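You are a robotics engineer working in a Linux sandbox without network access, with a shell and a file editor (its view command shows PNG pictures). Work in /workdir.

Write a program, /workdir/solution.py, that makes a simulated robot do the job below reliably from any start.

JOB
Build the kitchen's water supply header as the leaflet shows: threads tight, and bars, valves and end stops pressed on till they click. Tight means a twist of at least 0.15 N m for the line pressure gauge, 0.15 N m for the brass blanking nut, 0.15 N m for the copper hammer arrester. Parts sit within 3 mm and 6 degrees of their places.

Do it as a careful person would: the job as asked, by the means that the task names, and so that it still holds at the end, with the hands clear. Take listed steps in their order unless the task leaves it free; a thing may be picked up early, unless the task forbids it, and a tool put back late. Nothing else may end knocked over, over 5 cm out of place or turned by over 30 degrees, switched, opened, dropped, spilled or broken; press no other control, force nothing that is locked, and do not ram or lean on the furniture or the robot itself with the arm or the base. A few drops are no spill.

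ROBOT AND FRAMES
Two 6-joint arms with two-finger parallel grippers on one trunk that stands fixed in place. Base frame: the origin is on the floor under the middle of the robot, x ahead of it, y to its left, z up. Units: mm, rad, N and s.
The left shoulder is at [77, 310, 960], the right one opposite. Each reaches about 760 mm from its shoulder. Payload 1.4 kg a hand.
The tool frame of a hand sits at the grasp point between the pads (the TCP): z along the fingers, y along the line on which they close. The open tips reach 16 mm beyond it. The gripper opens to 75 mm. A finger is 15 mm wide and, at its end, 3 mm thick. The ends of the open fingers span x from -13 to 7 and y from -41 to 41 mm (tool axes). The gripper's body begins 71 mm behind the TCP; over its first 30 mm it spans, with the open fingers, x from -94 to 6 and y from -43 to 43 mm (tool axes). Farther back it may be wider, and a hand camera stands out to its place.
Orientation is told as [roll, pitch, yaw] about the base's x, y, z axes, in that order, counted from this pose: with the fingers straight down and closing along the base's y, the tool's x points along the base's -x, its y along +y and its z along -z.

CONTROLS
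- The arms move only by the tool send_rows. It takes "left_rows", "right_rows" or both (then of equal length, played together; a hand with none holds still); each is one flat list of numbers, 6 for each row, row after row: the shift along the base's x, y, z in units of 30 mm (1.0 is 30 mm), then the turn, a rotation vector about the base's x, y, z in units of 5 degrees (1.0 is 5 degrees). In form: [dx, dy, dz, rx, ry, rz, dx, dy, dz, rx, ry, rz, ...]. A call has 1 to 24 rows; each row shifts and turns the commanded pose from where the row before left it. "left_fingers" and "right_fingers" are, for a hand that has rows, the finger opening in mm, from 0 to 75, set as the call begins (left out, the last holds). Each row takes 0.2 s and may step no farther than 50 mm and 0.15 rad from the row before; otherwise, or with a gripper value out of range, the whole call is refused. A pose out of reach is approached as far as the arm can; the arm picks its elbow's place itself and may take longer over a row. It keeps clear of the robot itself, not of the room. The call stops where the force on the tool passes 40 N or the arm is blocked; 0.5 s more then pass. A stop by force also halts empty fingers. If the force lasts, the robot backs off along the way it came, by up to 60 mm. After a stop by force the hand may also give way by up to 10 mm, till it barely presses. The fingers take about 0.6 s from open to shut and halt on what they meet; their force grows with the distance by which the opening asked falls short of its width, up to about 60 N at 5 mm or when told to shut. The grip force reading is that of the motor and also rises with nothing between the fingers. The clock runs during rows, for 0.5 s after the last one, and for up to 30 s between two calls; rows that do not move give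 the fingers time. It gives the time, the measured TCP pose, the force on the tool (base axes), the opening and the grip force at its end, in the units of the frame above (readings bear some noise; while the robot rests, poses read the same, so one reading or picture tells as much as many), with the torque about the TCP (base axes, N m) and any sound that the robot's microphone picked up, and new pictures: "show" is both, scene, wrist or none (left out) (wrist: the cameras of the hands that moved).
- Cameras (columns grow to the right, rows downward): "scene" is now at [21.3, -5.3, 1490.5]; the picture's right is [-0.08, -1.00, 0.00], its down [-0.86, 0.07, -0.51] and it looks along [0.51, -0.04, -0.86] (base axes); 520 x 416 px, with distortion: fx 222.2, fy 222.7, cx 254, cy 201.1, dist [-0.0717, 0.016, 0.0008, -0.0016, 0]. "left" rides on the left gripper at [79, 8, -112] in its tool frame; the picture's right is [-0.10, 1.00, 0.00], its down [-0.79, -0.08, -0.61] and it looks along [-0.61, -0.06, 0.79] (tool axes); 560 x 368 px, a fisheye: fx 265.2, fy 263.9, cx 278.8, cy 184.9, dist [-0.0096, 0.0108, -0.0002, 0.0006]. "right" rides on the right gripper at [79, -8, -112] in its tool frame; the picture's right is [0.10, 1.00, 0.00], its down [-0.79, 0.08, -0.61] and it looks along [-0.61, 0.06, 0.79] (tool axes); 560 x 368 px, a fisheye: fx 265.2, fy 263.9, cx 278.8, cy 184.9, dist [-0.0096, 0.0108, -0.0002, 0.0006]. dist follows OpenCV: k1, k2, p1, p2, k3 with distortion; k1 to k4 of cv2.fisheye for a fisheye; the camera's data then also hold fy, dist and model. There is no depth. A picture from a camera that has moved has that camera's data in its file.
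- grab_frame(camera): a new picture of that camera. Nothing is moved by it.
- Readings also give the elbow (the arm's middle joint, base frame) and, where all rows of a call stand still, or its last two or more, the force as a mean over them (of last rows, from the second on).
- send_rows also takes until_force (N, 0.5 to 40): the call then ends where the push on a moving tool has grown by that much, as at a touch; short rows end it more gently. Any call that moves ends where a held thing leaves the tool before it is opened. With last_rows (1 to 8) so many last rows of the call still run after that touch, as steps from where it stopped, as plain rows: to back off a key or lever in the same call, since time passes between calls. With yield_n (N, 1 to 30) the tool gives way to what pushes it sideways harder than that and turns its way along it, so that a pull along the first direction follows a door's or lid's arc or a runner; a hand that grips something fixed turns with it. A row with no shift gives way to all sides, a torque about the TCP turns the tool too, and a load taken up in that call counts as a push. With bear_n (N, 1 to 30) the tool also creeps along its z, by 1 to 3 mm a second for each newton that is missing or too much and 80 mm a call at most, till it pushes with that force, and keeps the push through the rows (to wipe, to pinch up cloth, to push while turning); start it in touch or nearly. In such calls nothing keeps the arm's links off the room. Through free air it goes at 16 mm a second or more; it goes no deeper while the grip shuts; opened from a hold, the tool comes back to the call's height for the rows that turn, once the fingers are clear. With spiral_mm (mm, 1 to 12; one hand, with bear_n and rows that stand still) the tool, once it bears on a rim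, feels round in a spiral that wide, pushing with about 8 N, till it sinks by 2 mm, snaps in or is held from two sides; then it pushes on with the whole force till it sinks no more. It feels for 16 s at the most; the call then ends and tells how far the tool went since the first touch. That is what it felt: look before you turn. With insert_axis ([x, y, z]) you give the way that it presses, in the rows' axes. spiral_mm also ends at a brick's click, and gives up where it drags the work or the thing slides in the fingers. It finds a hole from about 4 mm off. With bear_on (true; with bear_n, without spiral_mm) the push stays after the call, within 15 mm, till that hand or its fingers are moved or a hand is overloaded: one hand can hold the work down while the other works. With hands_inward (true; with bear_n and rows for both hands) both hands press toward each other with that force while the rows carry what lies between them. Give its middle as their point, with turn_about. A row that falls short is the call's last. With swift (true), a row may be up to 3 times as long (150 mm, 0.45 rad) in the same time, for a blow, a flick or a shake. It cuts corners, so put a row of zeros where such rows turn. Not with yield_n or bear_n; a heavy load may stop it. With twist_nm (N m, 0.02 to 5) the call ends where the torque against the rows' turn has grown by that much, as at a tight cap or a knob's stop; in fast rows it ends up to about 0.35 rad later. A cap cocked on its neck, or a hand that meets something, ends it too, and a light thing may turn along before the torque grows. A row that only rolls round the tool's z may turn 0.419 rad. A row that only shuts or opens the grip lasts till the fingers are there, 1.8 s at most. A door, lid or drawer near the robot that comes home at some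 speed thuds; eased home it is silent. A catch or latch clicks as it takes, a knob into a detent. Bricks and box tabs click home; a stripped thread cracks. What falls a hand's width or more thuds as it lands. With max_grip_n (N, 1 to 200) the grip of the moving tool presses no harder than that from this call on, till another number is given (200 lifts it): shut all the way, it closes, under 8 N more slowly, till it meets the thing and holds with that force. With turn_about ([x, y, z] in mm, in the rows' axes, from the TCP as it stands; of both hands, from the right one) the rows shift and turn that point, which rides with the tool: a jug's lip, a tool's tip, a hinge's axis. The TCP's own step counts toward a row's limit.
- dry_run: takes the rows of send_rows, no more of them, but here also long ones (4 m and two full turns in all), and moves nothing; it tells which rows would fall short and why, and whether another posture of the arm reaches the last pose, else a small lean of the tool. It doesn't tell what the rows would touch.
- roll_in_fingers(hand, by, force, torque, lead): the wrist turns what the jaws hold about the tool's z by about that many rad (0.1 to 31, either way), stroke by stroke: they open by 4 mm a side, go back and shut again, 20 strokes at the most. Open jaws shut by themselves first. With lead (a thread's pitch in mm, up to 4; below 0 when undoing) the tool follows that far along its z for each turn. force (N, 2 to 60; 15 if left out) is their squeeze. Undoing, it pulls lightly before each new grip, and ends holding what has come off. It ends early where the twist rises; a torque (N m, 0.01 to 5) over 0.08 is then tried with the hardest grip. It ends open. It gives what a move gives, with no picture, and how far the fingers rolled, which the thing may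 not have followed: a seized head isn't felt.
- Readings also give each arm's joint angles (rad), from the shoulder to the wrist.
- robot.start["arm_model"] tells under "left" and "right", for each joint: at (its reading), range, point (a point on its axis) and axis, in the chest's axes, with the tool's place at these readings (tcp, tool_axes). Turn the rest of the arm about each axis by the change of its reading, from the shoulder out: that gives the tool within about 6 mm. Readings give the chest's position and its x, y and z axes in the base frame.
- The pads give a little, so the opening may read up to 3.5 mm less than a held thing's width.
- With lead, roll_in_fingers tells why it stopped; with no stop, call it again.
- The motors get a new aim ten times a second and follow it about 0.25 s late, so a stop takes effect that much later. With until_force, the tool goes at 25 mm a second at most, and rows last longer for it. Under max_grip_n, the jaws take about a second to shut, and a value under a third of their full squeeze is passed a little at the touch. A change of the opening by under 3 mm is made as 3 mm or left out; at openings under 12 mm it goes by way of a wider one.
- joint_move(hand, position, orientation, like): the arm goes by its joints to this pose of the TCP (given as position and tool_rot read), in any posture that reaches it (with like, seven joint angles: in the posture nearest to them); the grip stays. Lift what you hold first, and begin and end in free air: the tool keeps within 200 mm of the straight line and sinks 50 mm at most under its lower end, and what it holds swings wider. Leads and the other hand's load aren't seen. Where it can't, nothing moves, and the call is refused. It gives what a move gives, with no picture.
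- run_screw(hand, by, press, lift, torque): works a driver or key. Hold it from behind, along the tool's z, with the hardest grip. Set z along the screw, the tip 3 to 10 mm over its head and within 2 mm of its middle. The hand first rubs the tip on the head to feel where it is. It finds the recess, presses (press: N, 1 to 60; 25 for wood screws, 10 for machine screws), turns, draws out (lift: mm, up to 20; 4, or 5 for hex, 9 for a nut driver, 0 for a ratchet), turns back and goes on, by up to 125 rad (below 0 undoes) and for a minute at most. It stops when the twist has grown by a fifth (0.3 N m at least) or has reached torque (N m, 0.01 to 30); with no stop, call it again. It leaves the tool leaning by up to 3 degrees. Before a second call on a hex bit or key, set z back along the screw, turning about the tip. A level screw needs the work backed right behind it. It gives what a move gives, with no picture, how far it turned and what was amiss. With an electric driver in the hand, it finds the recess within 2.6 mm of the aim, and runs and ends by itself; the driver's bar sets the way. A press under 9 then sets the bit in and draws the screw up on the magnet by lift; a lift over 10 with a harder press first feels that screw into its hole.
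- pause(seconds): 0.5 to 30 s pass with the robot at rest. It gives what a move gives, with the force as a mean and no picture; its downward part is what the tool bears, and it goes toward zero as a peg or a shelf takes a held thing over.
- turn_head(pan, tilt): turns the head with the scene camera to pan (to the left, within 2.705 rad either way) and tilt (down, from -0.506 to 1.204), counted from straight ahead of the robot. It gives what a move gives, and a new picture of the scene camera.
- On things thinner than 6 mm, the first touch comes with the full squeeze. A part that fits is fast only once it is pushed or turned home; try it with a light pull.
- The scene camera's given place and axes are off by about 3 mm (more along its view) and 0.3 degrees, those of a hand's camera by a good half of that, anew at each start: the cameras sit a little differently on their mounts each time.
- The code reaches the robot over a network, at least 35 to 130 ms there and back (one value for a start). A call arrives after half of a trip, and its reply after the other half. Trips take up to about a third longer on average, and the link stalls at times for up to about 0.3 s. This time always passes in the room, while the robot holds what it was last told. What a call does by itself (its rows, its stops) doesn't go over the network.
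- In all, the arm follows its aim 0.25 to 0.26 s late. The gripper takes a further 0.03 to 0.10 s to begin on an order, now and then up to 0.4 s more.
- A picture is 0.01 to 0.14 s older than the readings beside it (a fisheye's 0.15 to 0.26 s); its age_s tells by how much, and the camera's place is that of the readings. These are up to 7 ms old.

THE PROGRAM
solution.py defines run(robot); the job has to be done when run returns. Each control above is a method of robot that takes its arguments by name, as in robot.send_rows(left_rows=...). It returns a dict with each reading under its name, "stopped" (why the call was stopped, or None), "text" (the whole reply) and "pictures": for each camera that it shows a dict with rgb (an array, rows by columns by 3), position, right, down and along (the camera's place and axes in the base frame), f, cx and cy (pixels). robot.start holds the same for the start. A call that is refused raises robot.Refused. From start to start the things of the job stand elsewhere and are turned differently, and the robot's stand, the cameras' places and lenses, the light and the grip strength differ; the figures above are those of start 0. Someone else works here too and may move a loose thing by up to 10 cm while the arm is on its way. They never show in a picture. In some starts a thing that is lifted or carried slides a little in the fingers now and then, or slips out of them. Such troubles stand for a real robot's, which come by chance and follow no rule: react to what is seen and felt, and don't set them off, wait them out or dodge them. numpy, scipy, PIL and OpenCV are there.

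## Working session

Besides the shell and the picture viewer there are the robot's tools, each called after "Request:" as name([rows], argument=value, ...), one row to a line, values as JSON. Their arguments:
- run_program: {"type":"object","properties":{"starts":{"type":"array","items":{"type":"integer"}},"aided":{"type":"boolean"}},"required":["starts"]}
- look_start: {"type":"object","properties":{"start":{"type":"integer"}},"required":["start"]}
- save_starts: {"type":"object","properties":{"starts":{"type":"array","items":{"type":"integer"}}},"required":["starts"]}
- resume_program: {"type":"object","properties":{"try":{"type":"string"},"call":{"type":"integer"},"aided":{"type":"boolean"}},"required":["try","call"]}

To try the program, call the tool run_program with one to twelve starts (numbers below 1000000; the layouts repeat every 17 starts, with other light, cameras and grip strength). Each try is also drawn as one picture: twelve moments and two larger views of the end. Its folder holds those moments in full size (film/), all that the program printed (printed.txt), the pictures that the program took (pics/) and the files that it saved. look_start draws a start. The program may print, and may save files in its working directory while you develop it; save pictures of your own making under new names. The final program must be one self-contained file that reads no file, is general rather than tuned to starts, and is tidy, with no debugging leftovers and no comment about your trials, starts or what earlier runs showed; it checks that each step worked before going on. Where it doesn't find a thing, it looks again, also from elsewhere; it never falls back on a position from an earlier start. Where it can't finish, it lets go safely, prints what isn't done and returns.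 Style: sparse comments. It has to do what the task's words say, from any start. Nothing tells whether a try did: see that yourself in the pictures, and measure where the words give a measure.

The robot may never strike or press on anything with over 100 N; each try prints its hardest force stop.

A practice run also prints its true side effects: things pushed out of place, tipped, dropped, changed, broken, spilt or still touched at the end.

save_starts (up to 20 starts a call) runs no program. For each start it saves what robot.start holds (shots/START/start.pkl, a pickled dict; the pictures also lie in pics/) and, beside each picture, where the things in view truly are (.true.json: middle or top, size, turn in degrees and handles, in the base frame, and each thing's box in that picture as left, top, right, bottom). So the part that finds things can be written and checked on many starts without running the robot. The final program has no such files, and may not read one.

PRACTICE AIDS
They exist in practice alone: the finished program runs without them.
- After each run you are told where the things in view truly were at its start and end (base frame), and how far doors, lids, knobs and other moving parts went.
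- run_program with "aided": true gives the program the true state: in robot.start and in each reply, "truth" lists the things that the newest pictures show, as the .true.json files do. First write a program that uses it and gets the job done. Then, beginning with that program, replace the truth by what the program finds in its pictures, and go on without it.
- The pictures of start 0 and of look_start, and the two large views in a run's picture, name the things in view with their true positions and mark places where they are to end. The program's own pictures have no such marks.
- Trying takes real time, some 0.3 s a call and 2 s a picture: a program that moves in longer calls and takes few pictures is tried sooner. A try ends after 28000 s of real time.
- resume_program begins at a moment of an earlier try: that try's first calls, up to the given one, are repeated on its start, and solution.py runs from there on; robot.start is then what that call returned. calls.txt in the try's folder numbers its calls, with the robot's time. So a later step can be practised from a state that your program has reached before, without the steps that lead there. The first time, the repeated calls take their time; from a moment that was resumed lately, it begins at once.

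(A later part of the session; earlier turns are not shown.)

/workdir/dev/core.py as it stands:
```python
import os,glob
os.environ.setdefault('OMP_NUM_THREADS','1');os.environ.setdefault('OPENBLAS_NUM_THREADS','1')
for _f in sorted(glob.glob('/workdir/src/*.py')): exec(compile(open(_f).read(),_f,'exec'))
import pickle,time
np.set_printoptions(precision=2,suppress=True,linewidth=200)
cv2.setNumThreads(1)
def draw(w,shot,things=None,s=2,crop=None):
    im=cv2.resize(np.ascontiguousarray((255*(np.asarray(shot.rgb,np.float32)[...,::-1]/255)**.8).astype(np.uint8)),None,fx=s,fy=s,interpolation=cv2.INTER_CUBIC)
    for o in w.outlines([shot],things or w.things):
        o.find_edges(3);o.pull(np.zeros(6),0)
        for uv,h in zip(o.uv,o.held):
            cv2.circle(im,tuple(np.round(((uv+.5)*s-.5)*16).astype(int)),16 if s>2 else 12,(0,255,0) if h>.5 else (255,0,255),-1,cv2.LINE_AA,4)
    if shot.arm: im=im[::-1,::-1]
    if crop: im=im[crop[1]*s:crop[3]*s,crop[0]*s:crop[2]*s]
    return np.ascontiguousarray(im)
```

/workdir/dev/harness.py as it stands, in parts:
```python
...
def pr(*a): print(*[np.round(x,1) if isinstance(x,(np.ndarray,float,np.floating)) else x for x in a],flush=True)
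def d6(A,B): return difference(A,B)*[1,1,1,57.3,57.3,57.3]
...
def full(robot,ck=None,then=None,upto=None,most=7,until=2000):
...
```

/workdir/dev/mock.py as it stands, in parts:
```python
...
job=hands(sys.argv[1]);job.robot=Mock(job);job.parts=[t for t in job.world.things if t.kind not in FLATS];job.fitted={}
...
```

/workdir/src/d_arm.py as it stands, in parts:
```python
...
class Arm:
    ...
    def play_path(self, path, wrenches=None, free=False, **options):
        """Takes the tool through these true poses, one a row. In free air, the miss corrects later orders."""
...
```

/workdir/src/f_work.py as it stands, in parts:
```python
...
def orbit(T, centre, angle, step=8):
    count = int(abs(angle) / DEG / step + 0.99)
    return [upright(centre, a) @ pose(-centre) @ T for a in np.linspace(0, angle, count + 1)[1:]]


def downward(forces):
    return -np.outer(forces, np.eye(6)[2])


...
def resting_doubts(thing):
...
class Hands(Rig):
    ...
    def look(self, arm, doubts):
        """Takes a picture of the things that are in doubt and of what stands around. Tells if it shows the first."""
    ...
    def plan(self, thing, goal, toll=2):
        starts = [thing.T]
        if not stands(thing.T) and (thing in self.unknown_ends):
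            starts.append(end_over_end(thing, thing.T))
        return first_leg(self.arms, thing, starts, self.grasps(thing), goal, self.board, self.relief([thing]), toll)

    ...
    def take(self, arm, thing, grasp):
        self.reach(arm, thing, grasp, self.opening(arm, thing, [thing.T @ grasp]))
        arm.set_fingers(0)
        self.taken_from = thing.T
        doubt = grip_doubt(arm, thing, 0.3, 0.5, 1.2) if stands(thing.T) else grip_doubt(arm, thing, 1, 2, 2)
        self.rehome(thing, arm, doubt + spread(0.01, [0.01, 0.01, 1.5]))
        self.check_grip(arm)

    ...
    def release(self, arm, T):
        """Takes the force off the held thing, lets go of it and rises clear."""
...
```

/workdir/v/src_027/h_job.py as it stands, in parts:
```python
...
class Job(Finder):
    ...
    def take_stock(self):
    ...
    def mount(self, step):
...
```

```bash
cd /workdir; cat > solution.py <<'E'
import sys; sys.path.insert(0,'/workdir/dev')
from harness import *
START=int(os.getcwd().split('start')[-1])
def steps(job,L):
    for i in L:
        job.mount(STEPS[i]);job.trace('save',STEPS[i])
def vt(job):
    return [(x['centre'],x['yaw']) for x in job.robot.truth if 'valve' in x['name'] and x['centre'][2]>815]
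def exp(job):
    job.take_stock();job.trace('save','stock')
    if START==85:
        steps(job,[0,4]);t=job.fitted[STEPS[4]];pr('TRUTH',vt(job))
        for ang in (25,-25):
            L=job.plan(t,t.T);a=L.arm;job.take(a,t,L.grasp)
            path=orbit(a.T,t.p,ang*DEG,4)
            for i in range(0,len(path),2):
                a.play_path(path[i:i+2],downward([3]*len(path[i:i+2])));pr('TURN',a.torque*10,d6(a.T,path[i:i+2][-1]),vt(job))
            job.release(a,path[-1]);job.look(a,{t:resting_doubts(t)});pr('TRUTH',vt(job))
        steps(job,[1,5,6,9,10,15])
    if START==97:steps(job,[0,1,4,5,6,7,8,9])
    if START==99:steps(job,[0,1,2,4,5,10,15,11,16])
    if START==94:steps(job,[0,1,4,5,6,7,8,10,11,12,13,14,15,16,17,18,19])
def run(robot): full(robot,then=exp,until=1300)
E
cd dev; timeout 500 python3 mock.py 025_start74/ck_stock.pkl 2>&1 | tail -5 | cut -c1-200
```

```text
  #862 t=1371.99999999999 press stop 4 [0. 0. 0.] [-0.4 -0.4  2.8 -0.2 -0.2 -0.2]
  #863 t=1373.39999999999 press stop 9 [0. 0. 0.] [ 0.6  0.5 -3.6  0.3  0.3  0.2]
  #864 t=1374.7999999999902 press stop 14 [0. 0. 0.] [-0.4 -0.6  2.8 -0.2 -0.2 -0.1]
  #868 t=1379.69999999999 bearings left 0 0 996
  #868 t=1379.69999999999 check stop [0. 0. 0.] [ 0.  0. 50.]
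```

```bash
cd /workdir; cat solution.py; wc -l src/*.py dev/harness.py
```

```text
import sys; sys.path.insert(0,'/workdir/dev')
from harness import *
START=int(os.getcwd().split('start')[-1])
def steps(job,L):
    for i in L:
        job.mount(STEPS[i]);job.trace('save',STEPS[i])
def vt(job):
    return [(x['centre'],x['yaw']) for x in job.robot.truth if 'valve' in x['name'] and x['centre'][2]>815]
def exp(job):
    job.take_stock();job.trace('save','stock')
    if START==85:
        steps(job,[0,4]);t=job.fitted[STEPS[4]];pr('TRUTH',vt(job))
        for ang in (25,-25):
            L=job.plan(t,t.T);a=L.arm;job.take(a,t,L.grasp)
            path=orbit(a.T,t.p,ang*DEG,4)
            for i in range(0,len(path),2):
                a.play_path(path[i:i+2],downward([3]*len(path[i:i+2])));pr('TURN',a.torque*10,d6(a.T,path[i:i+2][-1]),vt(job))
            job.release(a,path[-1]);job.look(a,{t:resting_doubts(t)});pr('TRUTH',vt(job))
        steps(job,[1,5,6,9,10,15])
    if START==97:steps(job,[0,1,4,5,6,7,8,9])
    if START==99:steps(job,[0,1,2,4,5,10,15,11,16])
    if START==94:steps(job,[0,1,4,5,6,7,8,10,11,12,13,14,15,16,17,18,19])
def run(robot): full(robot,then=exp,until=1300)
   208 src/a_base.py
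   233 src/b_shapes.py
   345 src/c_world.py
   334 src/d_arm.py
   133 src/e_plan.py
   380 src/f_work.py
   287 src/g_find.py
   178 src/h_job.py
    97 dev/harness.py
  2195 total
```

Request:
run_program(starts=[85,97,99,94], aided=true)

```text
start 85: the program ran to its end; ended at 915 s after 535 calls; force stops 0; side effects: none; picture: runs/028_start85/film.png
truly, at the start (base frame, mm): red test pipe middle [367.0, -225.0, 787.0], turned -91.0 degrees; red test pipe middle [535.0, -227.0, 787.0], turned -91.0 degrees; blue test pipe middle [423.0, -226.0, 787.0], turned -91.0 degrees; blue test pipe middle [591.0, -228.0, 787.0], turned -91.0 degrees; blue test pipe middle [479.0, -226.0, 787.0], turned -91.0 degrees; red header bar middle [461.0, 421.0, 773.0], turned 6.0 degrees; red push-fit valve middle [319.0, -287.0, 755.0], turned -164.0 degrees; brass end stop middle [365.0, 268.0, 763.0], turned -84.0 degrees; red push-fit valve middle [535.0, -299.0, 779.0], turned -1.0 degrees; brass end stop middle [532.0, 285.0, 763.0], turned -84.0 degrees; blue header bar middle [477.0, -364.0, 773.0], turned -1.0 degrees; blue push-fit valve middle [423.0, -298.0, 779.0], turned -1.0 degrees; brass end stop middle [420.0, 274.0, 763.0], turned -84.0 degrees; blue push-fit valve middle [591.0, -300.0, 779.0], turned -1.0 degrees; brass end stop middle [588.0, 290.0, 763.0], turned -84.0 degrees; blue push-fit valve middle [479.0, -298.0, 779.0], turned -1.0 degrees
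truly, at the end (base frame, mm): red test pipe middle [588.0, 30.0, 868.0], turned -63.0 degrees; red test pipe middle [535.0, -227.0, 787.0], turned -91.0 degrees; blue test pipe middle [423.0, -226.0, 787.0], turned -91.0 degrees; blue test pipe middle [591.0, -228.0, 787.0], turned -91.0 degrees; blue test pipe middle [479.0, -226.0, 787.0], turned -91.0 degrees; red header bar middle [588.0, 11.0, 789.0], turned -90.0 degrees; red push-fit valve middle [582.0, 90.0, 823.0], turned -90.0 degrees; brass end stop middle [365.0, 268.0, 763.0], turned -84.0 degrees; red push-fit valve middle [582.0, 30.0, 823.0], turned -91.0 degrees; brass end stop middle [588.0, 30.0, 900.0], turned -64.0 degrees; blue header bar middle [488.0, 11.0, 789.0], turned -90.0 degrees; blue push-fit valve middle [482.0, 30.0, 823.0], turned -90.0 degrees; brass end stop middle [420.0, 274.0, 763.0], turned -84.0 degrees; blue push-fit valve middle [591.0, -300.0, 779.0], turned -1.0 degrees; brass end stop middle [588.0, 290.0, 763.0], turned -84.0 degrees; blue push-fit valve middle [479.0, -298.0, 779.0], turned -1.0 degrees
#175 the red valve sits badly in the fingers
#205 the red valve hasn't clicked
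#233 the red valve didn't stay where it was put
#276 the red valve hasn't clicked
DONE 8 of 20 t 915.2 cpu 121 real 1567 MB 302

start 97: the program ran to its end; ended at 850 s after 459 calls; force stops 0; side effects: none; picture: runs/028_start97/film.png
truly, at the start (base frame, mm): red test pipe middle [401.0, -225.0, 787.0], turned -87.0 degrees; red test pipe middle [569.0, -217.0, 787.0], turned -87.0 degrees; blue test pipe middle [457.0, -222.0, 787.0], turned -87.0 degrees; blue test pipe middle [624.0, -214.0, 787.0], turned -87.0 degrees; blue test pipe middle [513.0, -219.0, 787.0], turned -87.0 degrees; red header bar middle [514.0, 393.0, 773.0], turned 1.0 degrees; red push-fit valve middle [367.0, -293.0, 754.0], turned 177.0 degrees; brass end stop middle [407.0, 249.0, 763.0], turned -89.0 degrees; red push-fit valve middle [572.0, -288.0, 779.0], turned 3.0 degrees; brass end stop middle [575.0, 253.0, 763.0], turned -89.0 degrees; blue header bar middle [519.0, -357.0, 773.0], turned 3.0 degrees; blue push-fit valve middle [460.0, -294.0, 779.0], turned 3.0 degrees; brass end stop middle [463.0, 250.0, 763.0], turned -89.0 degrees; blue push-fit valve middle [647.0, -278.0, 763.0], turned -1.0 degrees; brass end stop middle [631.0, 254.0, 763.0], turned -89.0 degrees; blue push-fit valve middle [516.0, -291.0, 779.0], turned 3.0 degrees
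truly, at the end (base frame, mm): red test pipe middle [401.0, -225.0, 787.0], turned -87.0 degrees; red test pipe middle [569.0, -217.0, 787.0], turned -87.0 degrees; blue test pipe middle [457.0, -222.0, 787.0], turned -87.0 degrees; blue test pipe middle [624.0, -214.0, 787.0], turned -86.0 degrees; blue test pipe middle [513.0, -219.0, 787.0], turned -87.0 degrees; red header bar middle [638.0, 11.0, 789.0], turned -90.0 degrees; red push-fit valve middle [632.0, 90.0, 823.0], turned -91.0 degrees; brass end stop middle [407.0, 249.0, 763.0], turned -89.0 degrees; red push-fit valve middle [632.0, 30.0, 823.0], turned -89.0 degrees; brass end stop middle [575.0, 253.0, 763.0], turned -89.0 degrees; blue header bar middle [538.0, 11.0, 789.0], turned -90.0 degrees; blue push-fit valve middle [532.0, 30.0, 823.0], turned -88.0 degrees; brass end stop middle [463.0, 250.0, 763.0], turned -89.0 degrees; blue push-fit valve middle [532.0, 90.0, 823.0], turned -90.0 degrees; brass end stop middle [631.0, 254.0, 763.0], turned -89.0 degrees; blue push-fit valve middle [532.0, -30.0, 823.0], turned -91.0 degrees
#196 the red valve hasn't clicked
DONE 8 of 20 t 849.5 cpu 105 real 1406 MB 299

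start 99: the program ran to its end; ended at 920 s after 515 calls; force stops 0; side effects: none; picture: runs/028_start99/film.png
truly, at the start (base frame, mm): red test pipe middle [412.0, -184.0, 787.0], turned -88.0 degrees; red test pipe middle [580.0, -179.0, 787.0], turned -88.0 degrees; blue test pipe middle [468.0, -183.0, 787.0], turned -88.0 degrees; blue test pipe middle [636.0, -177.0, 787.0], turned -88.0 degrees; blue test pipe middle [524.0, -181.0, 787.0], turned -88.0 degrees; red header bar middle [546.0, 444.0, 773.0], turned -2.0 degrees; red push-fit valve middle [369.0, -259.0, 755.0], turned -165.0 degrees; brass end stop middle [377.0, 310.0, 752.0], turned 84.0 degrees; red push-fit valve middle [582.0, -251.0, 779.0], turned 2.0 degrees; brass end stop middle [599.0, 300.0, 763.0], turned -92.0 degrees; blue header bar middle [528.0, -319.0, 773.0], turned 2.0 degrees; blue push-fit valve middle [470.0, -255.0, 779.0], turned 2.0 degrees; brass end stop middle [487.0, 304.0, 763.0], turned -92.0 degrees; blue push-fit valve middle [638.0, -249.0, 779.0], turned 2.0 degrees; brass end stop middle [655.0, 298.0, 763.0], turned -92.0 degrees; blue push-fit valve middle [526.0, -253.0, 779.0], turned 2.0 degrees
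truly, at the end (base frame, mm): red test pipe middle [412.0, -184.0, 787.0], turned -88.0 degrees; red test pipe middle [580.0, -179.0, 787.0], turned -88.0 degrees; blue test pipe middle [468.0, -183.0, 787.0], turned -88.0 degrees; blue test pipe middle [636.0, -177.0, 787.0], turned -88.0 degrees; blue test pipe middle [524.0, -181.0, 787.0], turned -88.0 degrees; red header bar middle [638.0, 61.0, 789.0], turned -90.0 degrees; red push-fit valve middle [632.0, 140.0, 823.0], turned 90.0 degrees; brass end stop middle [377.0, 310.0, 752.0], turned 84.0 degrees; red push-fit valve middle [632.0, 80.0, 823.0], turned -90.0 degrees; brass end stop middle [599.0, 300.0, 763.0], turned -92.0 degrees; blue header bar middle [538.0, 61.0, 789.0], turned -90.0 degrees; blue push-fit valve middle [470.0, -255.0, 779.0], turned 2.0 degrees; brass end stop middle [487.0, 304.0, 763.0], turned -92.0 degrees; blue push-fit valve middle [638.0, -249.0, 779.0], turned 2.0 degrees; brass end stop middle [655.0, 298.0, 763.0], turned -92.0 degrees; blue push-fit valve middle [526.0, -253.0, 779.0], turned 2.0 degrees
#405 the red valve hasn't clicked
#407 the red valve has to be taken another way
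#441 stopped in row 8 (right hand): the held thing left the tool; the commanded pose is now the
#442 the red valve isn't in the fingers
#464 stopped in row 8 (right hand): the held thing left the tool; the commanded pose is now the
#465 the red valve isn't in the fingers
#513 the red valve hasn't clicked
#515 the red valve has to be taken another way
DONE 4 of 20 t 919.9 cpu 132 real 1413 MB 354

start 94: the program ran to its end; ended at 815 s after 496 calls; force stops 0; side effects: none; picture: runs/028_start94/film.png
truly, at the start (base frame, mm): red test pipe middle [410.0, -193.0, 787.0], turned -95.0 degrees; red test pipe middle [577.0, -208.0, 787.0], turned -95.0 degrees; blue test pipe middle [466.0, -198.0, 787.0], turned -95.0 degrees; blue test pipe middle [633.0, -213.0, 787.0], turned -95.0 degrees; blue test pipe middle [521.0, -203.0, 787.0], turned -95.0 degrees; red header bar middle [522.0, 412.0, 773.0], turned -2.0 degrees; red push-fit valve middle [403.0, -264.0, 779.0], turned -5.0 degrees; brass end stop middle [407.0, 274.0, 763.0], turned -92.0 degrees; red push-fit valve middle [570.0, -280.0, 779.0], turned -5.0 degrees; brass end stop middle [575.0, 269.0, 763.0], turned -92.0 degrees; blue header bar middle [508.0, -340.0, 773.0], turned -5.0 degrees; blue push-fit valve middle [459.0, -270.0, 779.0], turned -5.0 degrees; brass end stop middle [463.0, 272.0, 763.0], turned -92.0 degrees; blue push-fit valve middle [626.0, -285.0, 779.0], turned -5.0 degrees; brass end stop middle [687.0, 263.0, 752.0], turned 94.0 degrees; blue push-fit valve middle [515.0, -275.0, 779.0], turned -5.0 degrees
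truly, at the end (base frame, mm): red test pipe middle [638.0, 80.0, 868.0], turned -64.0 degrees; red test pipe middle [638.0, 140.0, 868.0], turned -86.0 degrees; blue test pipe middle [538.0, 80.0, 868.0], turned -122.0 degrees; blue test pipe middle [538.0, 139.0, 868.0], turned -82.0 degrees; blue test pipe middle [538.0, 20.0, 868.0], turned -39.0 degrees; red header bar middle [638.0, 61.0, 789.0], turned -90.0 degrees; red push-fit valve middle [632.0, 80.0, 823.0], turned -90.0 degrees; brass end stop middle [538.0, 20.0, 900.0], turned 166.0 degrees; red push-fit valve middle [632.0, 140.0, 823.0], turned -90.0 degrees; brass end stop middle [638.0, 80.0, 900.0], turned -154.0 degrees; blue header bar middle [538.0, 61.0, 789.0], turned -90.0 degrees; blue push-fit valve middle [532.0, 20.0, 823.0], turned -90.0 degrees; brass end stop middle [538.0, 80.0, 900.0], turned 178.0 degrees; blue push-fit valve middle [532.0, 140.0, 823.0], turned -89.0 degrees; brass end stop middle [538.0, 139.0, 900.0], turned 130.0 degrees; blue push-fit valve middle [532.0, 80.0, 823.0], turned -91.0 degrees
DONE 17 of 20 t 814.3 cpu 90 real 1445 MB 306
```

```bash
cd /workdir; cat src/a_base.py src/b_shapes.py
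```

```text
import copy
import itertools

import cv2
import numpy as np
from numpy.linalg import norm
from scipy.spatial import ConvexHull
from scipy.spatial.transform import Rotation

DEG = np.pi / 180
EX, EY, EZ = np.eye(3)
FINGERS_DOWN = np.diag([-1.0, 1.0, -1.0])


# ---------------------------------------------------------------- geometry

def unit(v):
    v = np.asarray(v, float)
    return v / (norm(v, axis=-1, keepdims=True) + 1e-12)


def cross(a, b):
    a, b = np.asarray(a, float), np.asarray(b, float)
    return a[..., [1, 2, 0]] * b[..., [2, 0, 1]] - a[..., [2, 0, 1]] * b[..., [1, 2, 0]]


def skew(v):
    return np.array([[0, -v[2], v[1]], [v[2], 0, -v[0]], [-v[1], v[0], 0.0]])


def rot(w):
    return cv2.Rodrigues(np.array(w, float))[0]


def rotvec(R):
    return Rotation.from_matrix(R).as_rotvec()


def pose(p=(0, 0, 0), R=None):
    T = np.eye(4)
    T[:3, 3] = p
    if R is not None:
        T[:3, :3] = R
    return T


def inverse(T):
    return pose(-T[:3, :3].T @ T[:3, 3], T[:3, :3].T)


def apply(T, points):
    return np.asarray(points, float) @ T[:3, :3].T + T[:3, 3]


def carried(poses, points):
    return points @ np.swapaxes(poses[..., :3, :3], -1, -2) + poses[..., None, :3, 3]


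def nudged(T, step):
    return pose(T[:3, 3] + step[:3], rot(step[3:]) @ T[:3, :3])


def shifted(T, shift):
    return pose(T[:3, 3] + shift, T[:3, :3])


def difference(A, B):
    return np.r_[A[:3, 3] - B[:3, 3], rotvec(A[:3, :3] @ B[:3, :3].T)]


def lever(arm):
    """Carries a small shift and turn over to a point that lies `arm` away."""
    M = np.eye(6)
    M[:3, 3:] = -skew(arm)
    return M


def both(R):
    return np.kron(np.eye(2), R)


def upright(p, yaw=0.0):
    return pose(p, rot(EZ * yaw))


def heading(v):
    return np.arctan2(v[1], v[0])


def wrap(angle, period=2 * np.pi):
    return (angle + period / 2) % period - period / 2


def angle_between(a, b):
    return np.arctan2(norm(cross(a, b)), np.dot(a, b))


def turn_onto(a, b):
    return rot(unit(cross(a, b)) * angle_between(a, b))


def tool_pose(p, yaw, tilt):
    return pose(p, rot(EZ * yaw) @ rot(-EY * tilt) @ FINGERS_DOWN)


def nearest_rotation(M):
    u, _, v = np.linalg.svd(np.array(M, float))
    return u @ v


class Lens:
    def __init__(self, picture):
        self.f = np.array([picture["f"], picture.get("fy", picture["f"])])
        self.c = np.array([picture["cx"], picture["cy"]])
        self.k = np.r_[picture.get("dist", []), np.zeros(5)]
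        self.fisheye = picture.get("model") == "fisheye"

    def project(self, X):
        k = self.k
        if self.fisheye:
            r = np.hypot(X[..., 0], X[..., 1]) + 1e-9
            t = np.arctan2(r, X[..., 2])
            s = t * t
            t = t * (1 + s * (k[0] + s * (k[1] + s * (k[2] + s * k[3]))))
            return X[..., :2] * (t / r)[..., None] * self.f + self.c
        z = np.maximum(X[..., 2], 1e-3)
        x, y = np.clip(X[..., 0] / z, -2, 2), np.clip(X[..., 1] / z, -2, 2)
        s = x * x + y * y
        g = 1 + s * (k[0] + s * (k[1] + s * k[4]))
        return np.stack([x * g + 2 * k[2] * x * y + k[3] * (s + 2 * x * x),
                         y * g + 2 * k[3] * x * y + k[2] * (s + 2 * y * y)], -1) * self.f + self.c

    def rays(self, uv):
        m = (uv - self.c) / self.f
        for _ in range(8):
            if self.fisheye:
                t = norm(m, axis=-1, keepdims=True) + 1e-9
                X = np.concatenate([m * np.sin(t) / t, np.cos(t)], -1)
            else:
                X = np.concatenate([m, np.ones_like(m[..., :1])], -1)
            m = m + (uv - self.project(X)) / self.f
        return unit(X)

    def slopes(self, X):
        return np.stack([self.project(X + 0.05 * e) - self.project(X - 0.05 * e) for e in np.eye(3)], -1) * 10


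def camera_pose(picture):
    axes = np.array([picture["right"], picture["down"], picture["along"]], float).T
    return pose(picture["position"], nearest_rotation(axes))


class Chain:
    """Kinematics of one arm: a swivel, three parallel hinges, the wrist's yaw and its roll."""

    JOINTS = [0, 1, 3, 4, 5, 6]
    SQUARE = np.array([0, 90, 90, 0, 90, 0]) * DEG
    LINK_WEIGHTS = np.array([11.8, 9.8, 3.9, 3.9, 6.9])

    def __init__(self, start, side):
        model = start["arm_model"][side]
        chest = np.array(start["chest position"], float)
        self.zero = self.start_q = np.array(model["at"])[self.JOINTS]
        self.low, self.high = np.array(model["range"])[self.JOINTS].T
        self.points = np.array(model["point"])[self.JOINTS] + chest
        self.axes = unit(np.array(model["axis"])[self.JOINTS])
        self.tool = self.start_tool = pose(model["tcp"] + chest, nearest_rotation(np.array(model["tool_axes"]).T))
        tool, J, p = self.forward(self.SQUARE)
        p[:, 1], p[5, 0] = p[0, 1], p[3, 0]
        self.zero, self.points, self.axes = self.SQUARE, p, np.round(J[3:].T)
        self.tool = pose([tool[0, 3], p[0, 1], tool[2, 3]], FINGERS_DOWN)

    def forward(self, q):
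        """The tool's pose, its slopes against the joints and the joints' places, for one set of angles or many."""
        angles, K = (q - self.zero)[..., None, None], cross(np.eye(3), self.axes[:, None])
        M = np.zeros(q.shape + (4, 4)) + np.eye(4)
        M[..., :3, :3] += np.sin(angles) * K + (1 - np.cos(angles)) * (K @ K)
        M[..., :3, 3] = self.points - (M[..., :3, :3] @ self.points[..., None])[..., 0]
        for i in range(1, 6):
            M[..., i, :, :] = M[..., i - 1, :, :] @ M[..., i, :, :]
        points = (M[..., :3, :3] @ self.points[..., None])[..., 0] + M[..., :3, 3]
        axes = (M[..., :3, :3] @ self.axes[..., None])[..., 0]
        T = M[..., 5, :, :] @ self.tool
        return T, np.swapaxes(np.concatenate([cross(axes, T[..., None, :3, 3] - points), axes], -1), -1, -2), points

    def gravity(self, q):
        T, J, p = self.forward(q)
        centres = np.vstack([(p[1:4] + p[2:5]) / 2, p[5], apply(T, [-35, 0, -95])])
        moments = cross(centres[None] - p[:, None], -EZ) * self.LINK_WEIGHTS[None, :, None] / 1000
        return np.triu(np.einsum("ijk,ki->ij", moments, J[3:]), -1).sum(1)

    def solve(self, T):
        """Joint angles for one tool pose or many; the elbow is straight where a pose is too far off."""
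        p = self.points
        R = T[..., :3, :3] @ FINGERS_DOWN
        wrist = T[..., :3, 3] + R @ ([p[3, 0], p[3, 1], p[4, 2]] - self.tool[:3, 3]) - p[0]
        swivel = np.arctan2(wrist[..., 1], wrist[..., 0])
        c, s = np.cos(swivel)[..., None], np.sin(swivel)[..., None]
        ahead, aside = c * R[..., 0, :] + s * R[..., 1, :], c * R[..., 1, :] - s * R[..., 0, :]
        pitch = np.arctan2(ahead[..., 2], R[..., 2, 2])
        shoulder, upper, fore, neck = (p[i, 0] - p[j, 0] - 1j * (p[i, 2] - p[j, 2]) for i, j in ((1, 0), (2, 1), (3, 2), (4, 3)))
        span = norm(wrist[..., :2], axis=-1) - 1j * wrist[..., 2] - shoulder - 1j * neck.imag * np.exp(1j * pitch)
        elbow = np.arccos(np.clip((abs(span) ** 2 - abs(upper) ** 2 - abs(fore) ** 2) / (2 * abs(upper * fore)), -1, 1))
        second = elbow - np.angle(fore / upper)
        first = np.angle(span / (upper + fore * np.exp(1j * second)))
        turns = [swivel, first, second, wrap(pitch - first - second),
                 -np.arcsin(np.clip(aside[..., 2], -1, 1)), np.arctan2(aside[..., 0], aside[..., 1])]
        return self.SQUARE + np.stack(turns, -1) * self.axes.sum(1)
# ---------------------------------------------------------------- shapes of the things

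ROW = 50
BENCH_HEIGHT = 740
PORTS = (-90, -30, 30, 90)
FITTINGS = {"red": ("valve", "valve", "nut", "arrester"), "blue": ("valve", "valve", "valve", "gauge")}
PAINTS = {
    "red": (165, 42, 38), "blue": (42, 76, 160), "green": (62, 80, 62), "wood": (175, 148, 112),
    "black": (36, 35, 36), "brass": (160, 115, 42), "copper": (150, 75, 35), "white": (205, 203, 200),
    "red bore": (70, 14, 12), "blue bore": (14, 26, 70), "grey": (130, 130, 125), "bench": (155, 122, 85),
    "brass bore": (80, 55, 22),
}
PAINT = {name: i for i, name in enumerate(PAINTS)}
METAL = np.isin(list(PAINTS), ["brass", "copper", "grey", "brass bore"])
ALONG_X = pose(R=rot(EY * np.pi / 2))
RING = np.array([rot(EZ * i * np.pi / 10)[:, 0] for i in range(20)])
CLUSTER = np.vstack([np.zeros(3), RING[::5]])


def colour_features(rgb):
    r, g, b = np.moveaxis(np.log(np.asarray(rgb, np.float32) + 14), -1, 0)
    return np.stack([r - g, b - g, 0.15 * (r + g + b)], -1)


TINTS = colour_features(list(PAINTS.values()))


class Shape:
    """Convex solids, with points on their edges and on the axes of their round faces."""

    def __init__(self):
        self.solids, self.edges, self.barrels, self.parts, self.balls, self.marks = [], [], [], [], [], []

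    def solid(self, corners, paint):
        planes = ConvexHull(corners).equations
        planes = planes[np.unique(np.round(planes, 3), axis=0, return_index=True)[1]]
        middle = (corners.min(0) + corners.max(0)) / 2
        self.solids.append((planes, PAINT[paint], middle, norm(corners - middle, axis=1).max()))
        self.parts.append(corners)

    def line(self, a, b, spacing=3.0):
        a, b = np.array(a, float), np.array(b, float)
        length = norm(b - a)
        if length > 3.5:
            count = int(np.clip(length / spacing - 0.2, 1, 24))
            self.edges += [np.r_[a + (b - a) * (i + 1) / (count + 1), unit(b - a)] for i in range(count)]

    def prism(self, outline, z0, z1, paint, inset=1.0):
        low, high = (np.c_[outline * k, np.full(len(outline), z)] for k, z in ((1, z0), (inset, z1)))
        self.solid(np.vstack([low, high]), paint)
        for i in range(len(outline)):
            self.line(high[i - 1], high[i])
            self.line(low[i], high[i])
            if z1 - z0 > 3:
                self.line(low[i - 1], low[i])

    def box(self, x, y, z, paint):
        self.prism(np.array([[x[0], y[0]], [x[1], y[0]], [x[1], y[1]], [x[0], y[1]]], float), *z, paint)

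    def hexagon(self, flats, z0, z1, paint, inset=1.0):
        a = (np.arange(6) + 0.5) * np.pi / 3
        self.prism(np.c_[np.cos(a), np.sin(a)] * flats / np.sqrt(3), z0, z1, paint, inset)

    def lathe(self, profile, paint, frame=np.eye(4), rims=None):
        self.solid(apply(frame, np.vstack([RING * r + EZ * z for z, r in profile])), paint)
        for i in range(len(profile)) if rims is None else rims:
            z, r = profile[i]
            self.edges += list(np.c_[apply(frame, RING * r + EZ * z), cross(EZ, RING) @ frame[:3, :3].T])
        for (z0, r0), (z1, r1) in zip(profile, profile[1:]):
            if r0 == r1 and z1 - z0 > 3:
                count = int(np.clip((z1 - z0) / 3 - 0.2, 1, 20))
                self.barrels += [np.r_[apply(frame, EZ * z), frame[:3, 2], r0]
                                 for z in np.linspace(z0, z1, count + 2)[1:-1]]

    def mark(self, paints, points):
        """Points at which a picture from above shows one of these paints."""
        self.marks += [([PAINT[paint] for paint in paints.split()], point) for point in points]

    def done(self):
        self.edges, self.barrels = np.reshape(self.edges, (-1, 6)), np.reshape(self.barrels, (-1, 7))
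        self.corners = np.vstack(self.parts)
        self.skin = self.edges[np.unique(np.round(self.edges[:, :3] / 6), axis=0, return_index=True)[1], :3]
        self.middle = (self.corners.min(0) + self.corners.max(0)) / 2
        self.reach = norm(self.corners - self.middle, axis=1).max()
        return self

    def outline(self, eye):
        centre, axis, radius = self.barrels[:, :3], self.barrels[:, 3:6], self.barrels[:, 6:]
        toward = eye - centre
        toward -= axis * (toward * axis).sum(1, keepdims=True)
        sine = np.minimum(radius / (norm(toward, axis=1, keepdims=True) + 1e-9), 1)
        front, side = unit(toward) * sine * radius, cross(axis, unit(toward)) * np.sqrt(1 - sine ** 2) * radius
        edges = [self.edges, np.c_[centre + front + side, axis], np.c_[centre + front - side, axis]]
        for centre, radius in self.balls:
            sine, facing = min(radius / norm(eye - centre), 1), turn_onto(EZ, eye - centre)
            rim = (RING * np.sqrt(1 - sine ** 2) + EZ * sine) * radius
            edges.append(np.c_[centre + rim @ facing.T, cross(EZ, RING) @ facing.T])
        edges = np.vstack(edges)
        return edges[:, :3], edges[:, 3:]

    def cast(self, eye, rays):
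        depth, paint = np.full(len(rays), np.inf), np.full(len(rays), -1)
        for planes, colour, middle, reach in self.solids:
            toward = middle - eye
            near = np.flatnonzero(rays @ toward > np.sqrt(max(toward @ toward - reach ** 2, 0)) - 1e-6
                                  if toward @ toward > reach ** 2 else np.ones(len(rays)))
            if len(near):
                closing = rays[near] @ planes[:, :3].T
                t = -(planes[:, :3] @ eye + planes[:, 3]) / np.where(closing == 0, 1e-12, closing)
                enter, leave = np.where(closing < 0, t, 0).max(1), np.where(closing >= 0, t, np.inf).min(1)
                hit = (enter < leave) & (enter < depth[near])
                depth[near[hit]], paint[near[hit]] = enter[hit], colour
        return depth, paint

    def distance(self, points):
        return np.min([(points @ planes[:, :3].T + planes[:, 3]).max(-1) for planes, *_ in self.solids], 0)


def board_shape():
    s = Shape()
    s.box((-104.2, 104.2), (-170.2, 170.2), (-16, 0), "wood")
    for x, paint in ((ROW, "red"), (-ROW, "blue")):
        s.box((x - 9.8, x + 9.8), (-100, 100), (0, 0.2), paint)
        s.mark(paint, [(x, y, 0) for y in (0, -92, -45, 45, 92)])
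        for end in (1, -1):
            for wall in (1, -1):
                s.box((x + wall * 14.8, x + wall * 18.9), (end * 112.6, end * 130), (0, 29.5), "black")
            s.box((x - 14.8, x + 14.8), (end * 112.6, end * 136.8), (0, 7.1), "black")
            s.box((x - 18.2, x + 18.2), (end * 136.8, end * 139.5), (0, 12.1), "black")
    return s.done()


def bar_shape(paint):
    s = Shape()
    s.box((-134.7, 134.7), (-13.4, 13.4), (0, 27.7), paint)
    s.lathe([(-156.5, 7.1), (-134.7, 7.1)], "brass", shifted(ALONG_X, EZ * 13.9))
    for x, fitting in zip(PORTS, FITTINGS[paint]):
        if fitting == "valve":
            s.lathe([(27.7, 7.8), (44.1, 7.8), (45.6, 6.3)], "copper", pose(EX * x), rims=(0, 2))
        else:
            s.lathe([(27.7, 7.5), (39.2, 7.5)], "brass", pose(EX * x))
    s.mark(paint, [(x, 0, 20) for x in (0, -120, -60, 60, 120)])
    s.mark("brass", [(-146, 0, 14)])
    return s.done()


def valve_shape(paint):
    s = Shape()
    s.lathe([(0, 13), (58, 13)], paint)
    s.lathe([(1.5, 13.1), (6, 13.1)], "brass", rims=(1,))
    s.lathe([(52, 13.1), (56.5, 13.1)], "brass", rims=(0,))
    s.lathe([(-0.1, 7.8), (0, 7.8)], paint + " bore", rims=(0,))
    s.lathe([(58, 7.8), (58.1, 7.8)], paint + " bore", rims=(1,))
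    s.lathe([(12, 3.5), (18.4, 3.5)], "brass", shifted(ALONG_X, EZ * 29), rims=())
    s.box((18.4, 25), (-3.3, 3.3), (13.8, 44.3), "black")
    s.mark(paint, [(0, y, z) for y in (0, -7, 7) for z in (29, 13, 45)])
    return s.done()


def pipe_shape(paint):
    s = Shape()
    s.lathe([(0, 7.7), (75, 7.7)], paint)
    s.lathe([(21.1, 7.8), (24.5, 7.8)], "black")
    s.lathe([(-0.1, 5.8), (0, 5.8)], paint + " bore", rims=(0,))
    s.lathe([(75, 5.8), (75.1, 5.8)], paint + " bore", rims=(1,))
    s.mark(paint, [(0, 0, z) for z in (37, 10, 52, 67)])
    return s.done()


def stop_shape():
    s = Shape()
    s.lathe([(0, 12.25), (3.9, 12.25)], "grey", rims=(0,))
    s.lathe([(3.9, 12.3), (22.8, 12.3), (26, 9.5)], "brass")
    s.lathe([(-0.1, 7.7), (0, 7.7)], "brass bore", rims=(0,))
    s.mark("brass", CLUSTER * 7 + EZ * 15)
    return s.done()


def nut_shape():
    s = Shape()
    s.hexagon(25.15, 0, 21, "brass")
    s.hexagon(25.15, 21, 22.9, "brass", inset=0.87)
    s.lathe([(-0.1, 7.7), (0, 7.7)], "brass bore", rims=(0,))
    s.mark("brass", CLUSTER * 7 + EZ * 13)
    return s.done()


def gauge_shape():
    s = Shape()
    s.hexagon(25.1, 0, 14.1, "brass")
    s.lathe([(14.1, 6.8), (27.4, 6.8)], "brass", rims=())
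    s.lathe([(27.4, 24.65), (48.1, 24.65)], "black")
    s.lathe([(48.1, 22.25), (48.3, 22.25)], "white", rims=(1,))
    s.mark("white black", CLUSTER * 14 + EZ * 40)
    s.mark("brass white", [(0, 0, 7)])
    return s.done()


def arrester_shape():
    s = Shape()
    s.hexagon(25.1, 0, 14.75, "brass")
    dome = [(91.5 + 12.33 * np.sin(a), 12.33 * np.cos(a)) for a in np.radians([0, 25, 50, 75])]
    s.lathe([(14.75, 12.33)] + dome, "copper", rims=(0,))
    s.balls.append((EZ * 91.5, 12.33))
    s.mark("copper", [(0, 0, z) for z in (52, 30, 72, 92)])
    return s.done()


def tray_shape(racked):
    s = Shape()
    s.box((-140, 140), (-90, 90), (-9.2, 0), "green")
    if racked:
        s.box((-134.8, 134.8), (51.2, 84.8), (0, 19), "wood")
    for x in np.linspace(-112, 112, 5) if racked else (-84, 0, 84):
        s.lathe([(0, 6.1), (9.4, 6.1)], "wood", pose([x, 2 if racked else -2, 0]), rims=(1,))
    s.mark("green", itertools.product((-28, -130, -84, 28, 84, 130), (30, -30, -45), [0]))
    return s.done()


SHAPES = dict(bar=bar_shape, valve=valve_shape, pipe=pipe_shape, stop=stop_shape, nut=nut_shape,
              gauge=gauge_shape, arrester=arrester_shape)


def hand_shape(gap):
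    """The hand with some room to spare, for what it hides in a picture."""
    s = Shape()
    for side in (1, -1):
        y = gap / 2
        tip = [[x, y + t, 18] for x in (8.5, -6) for t in (-0.8, 3.5)]
        root = [[x, y + t, z] for x in (10, -80) for t in (-0.8, 30) for z in (-50, -72)]
        s.solid(np.array(tip + root) * [1, side, 1], "black")
    s.solid(np.array(list(itertools.product((12, -94), (-50, 50), (-62, -160)))), "black")
    return s.done()
```

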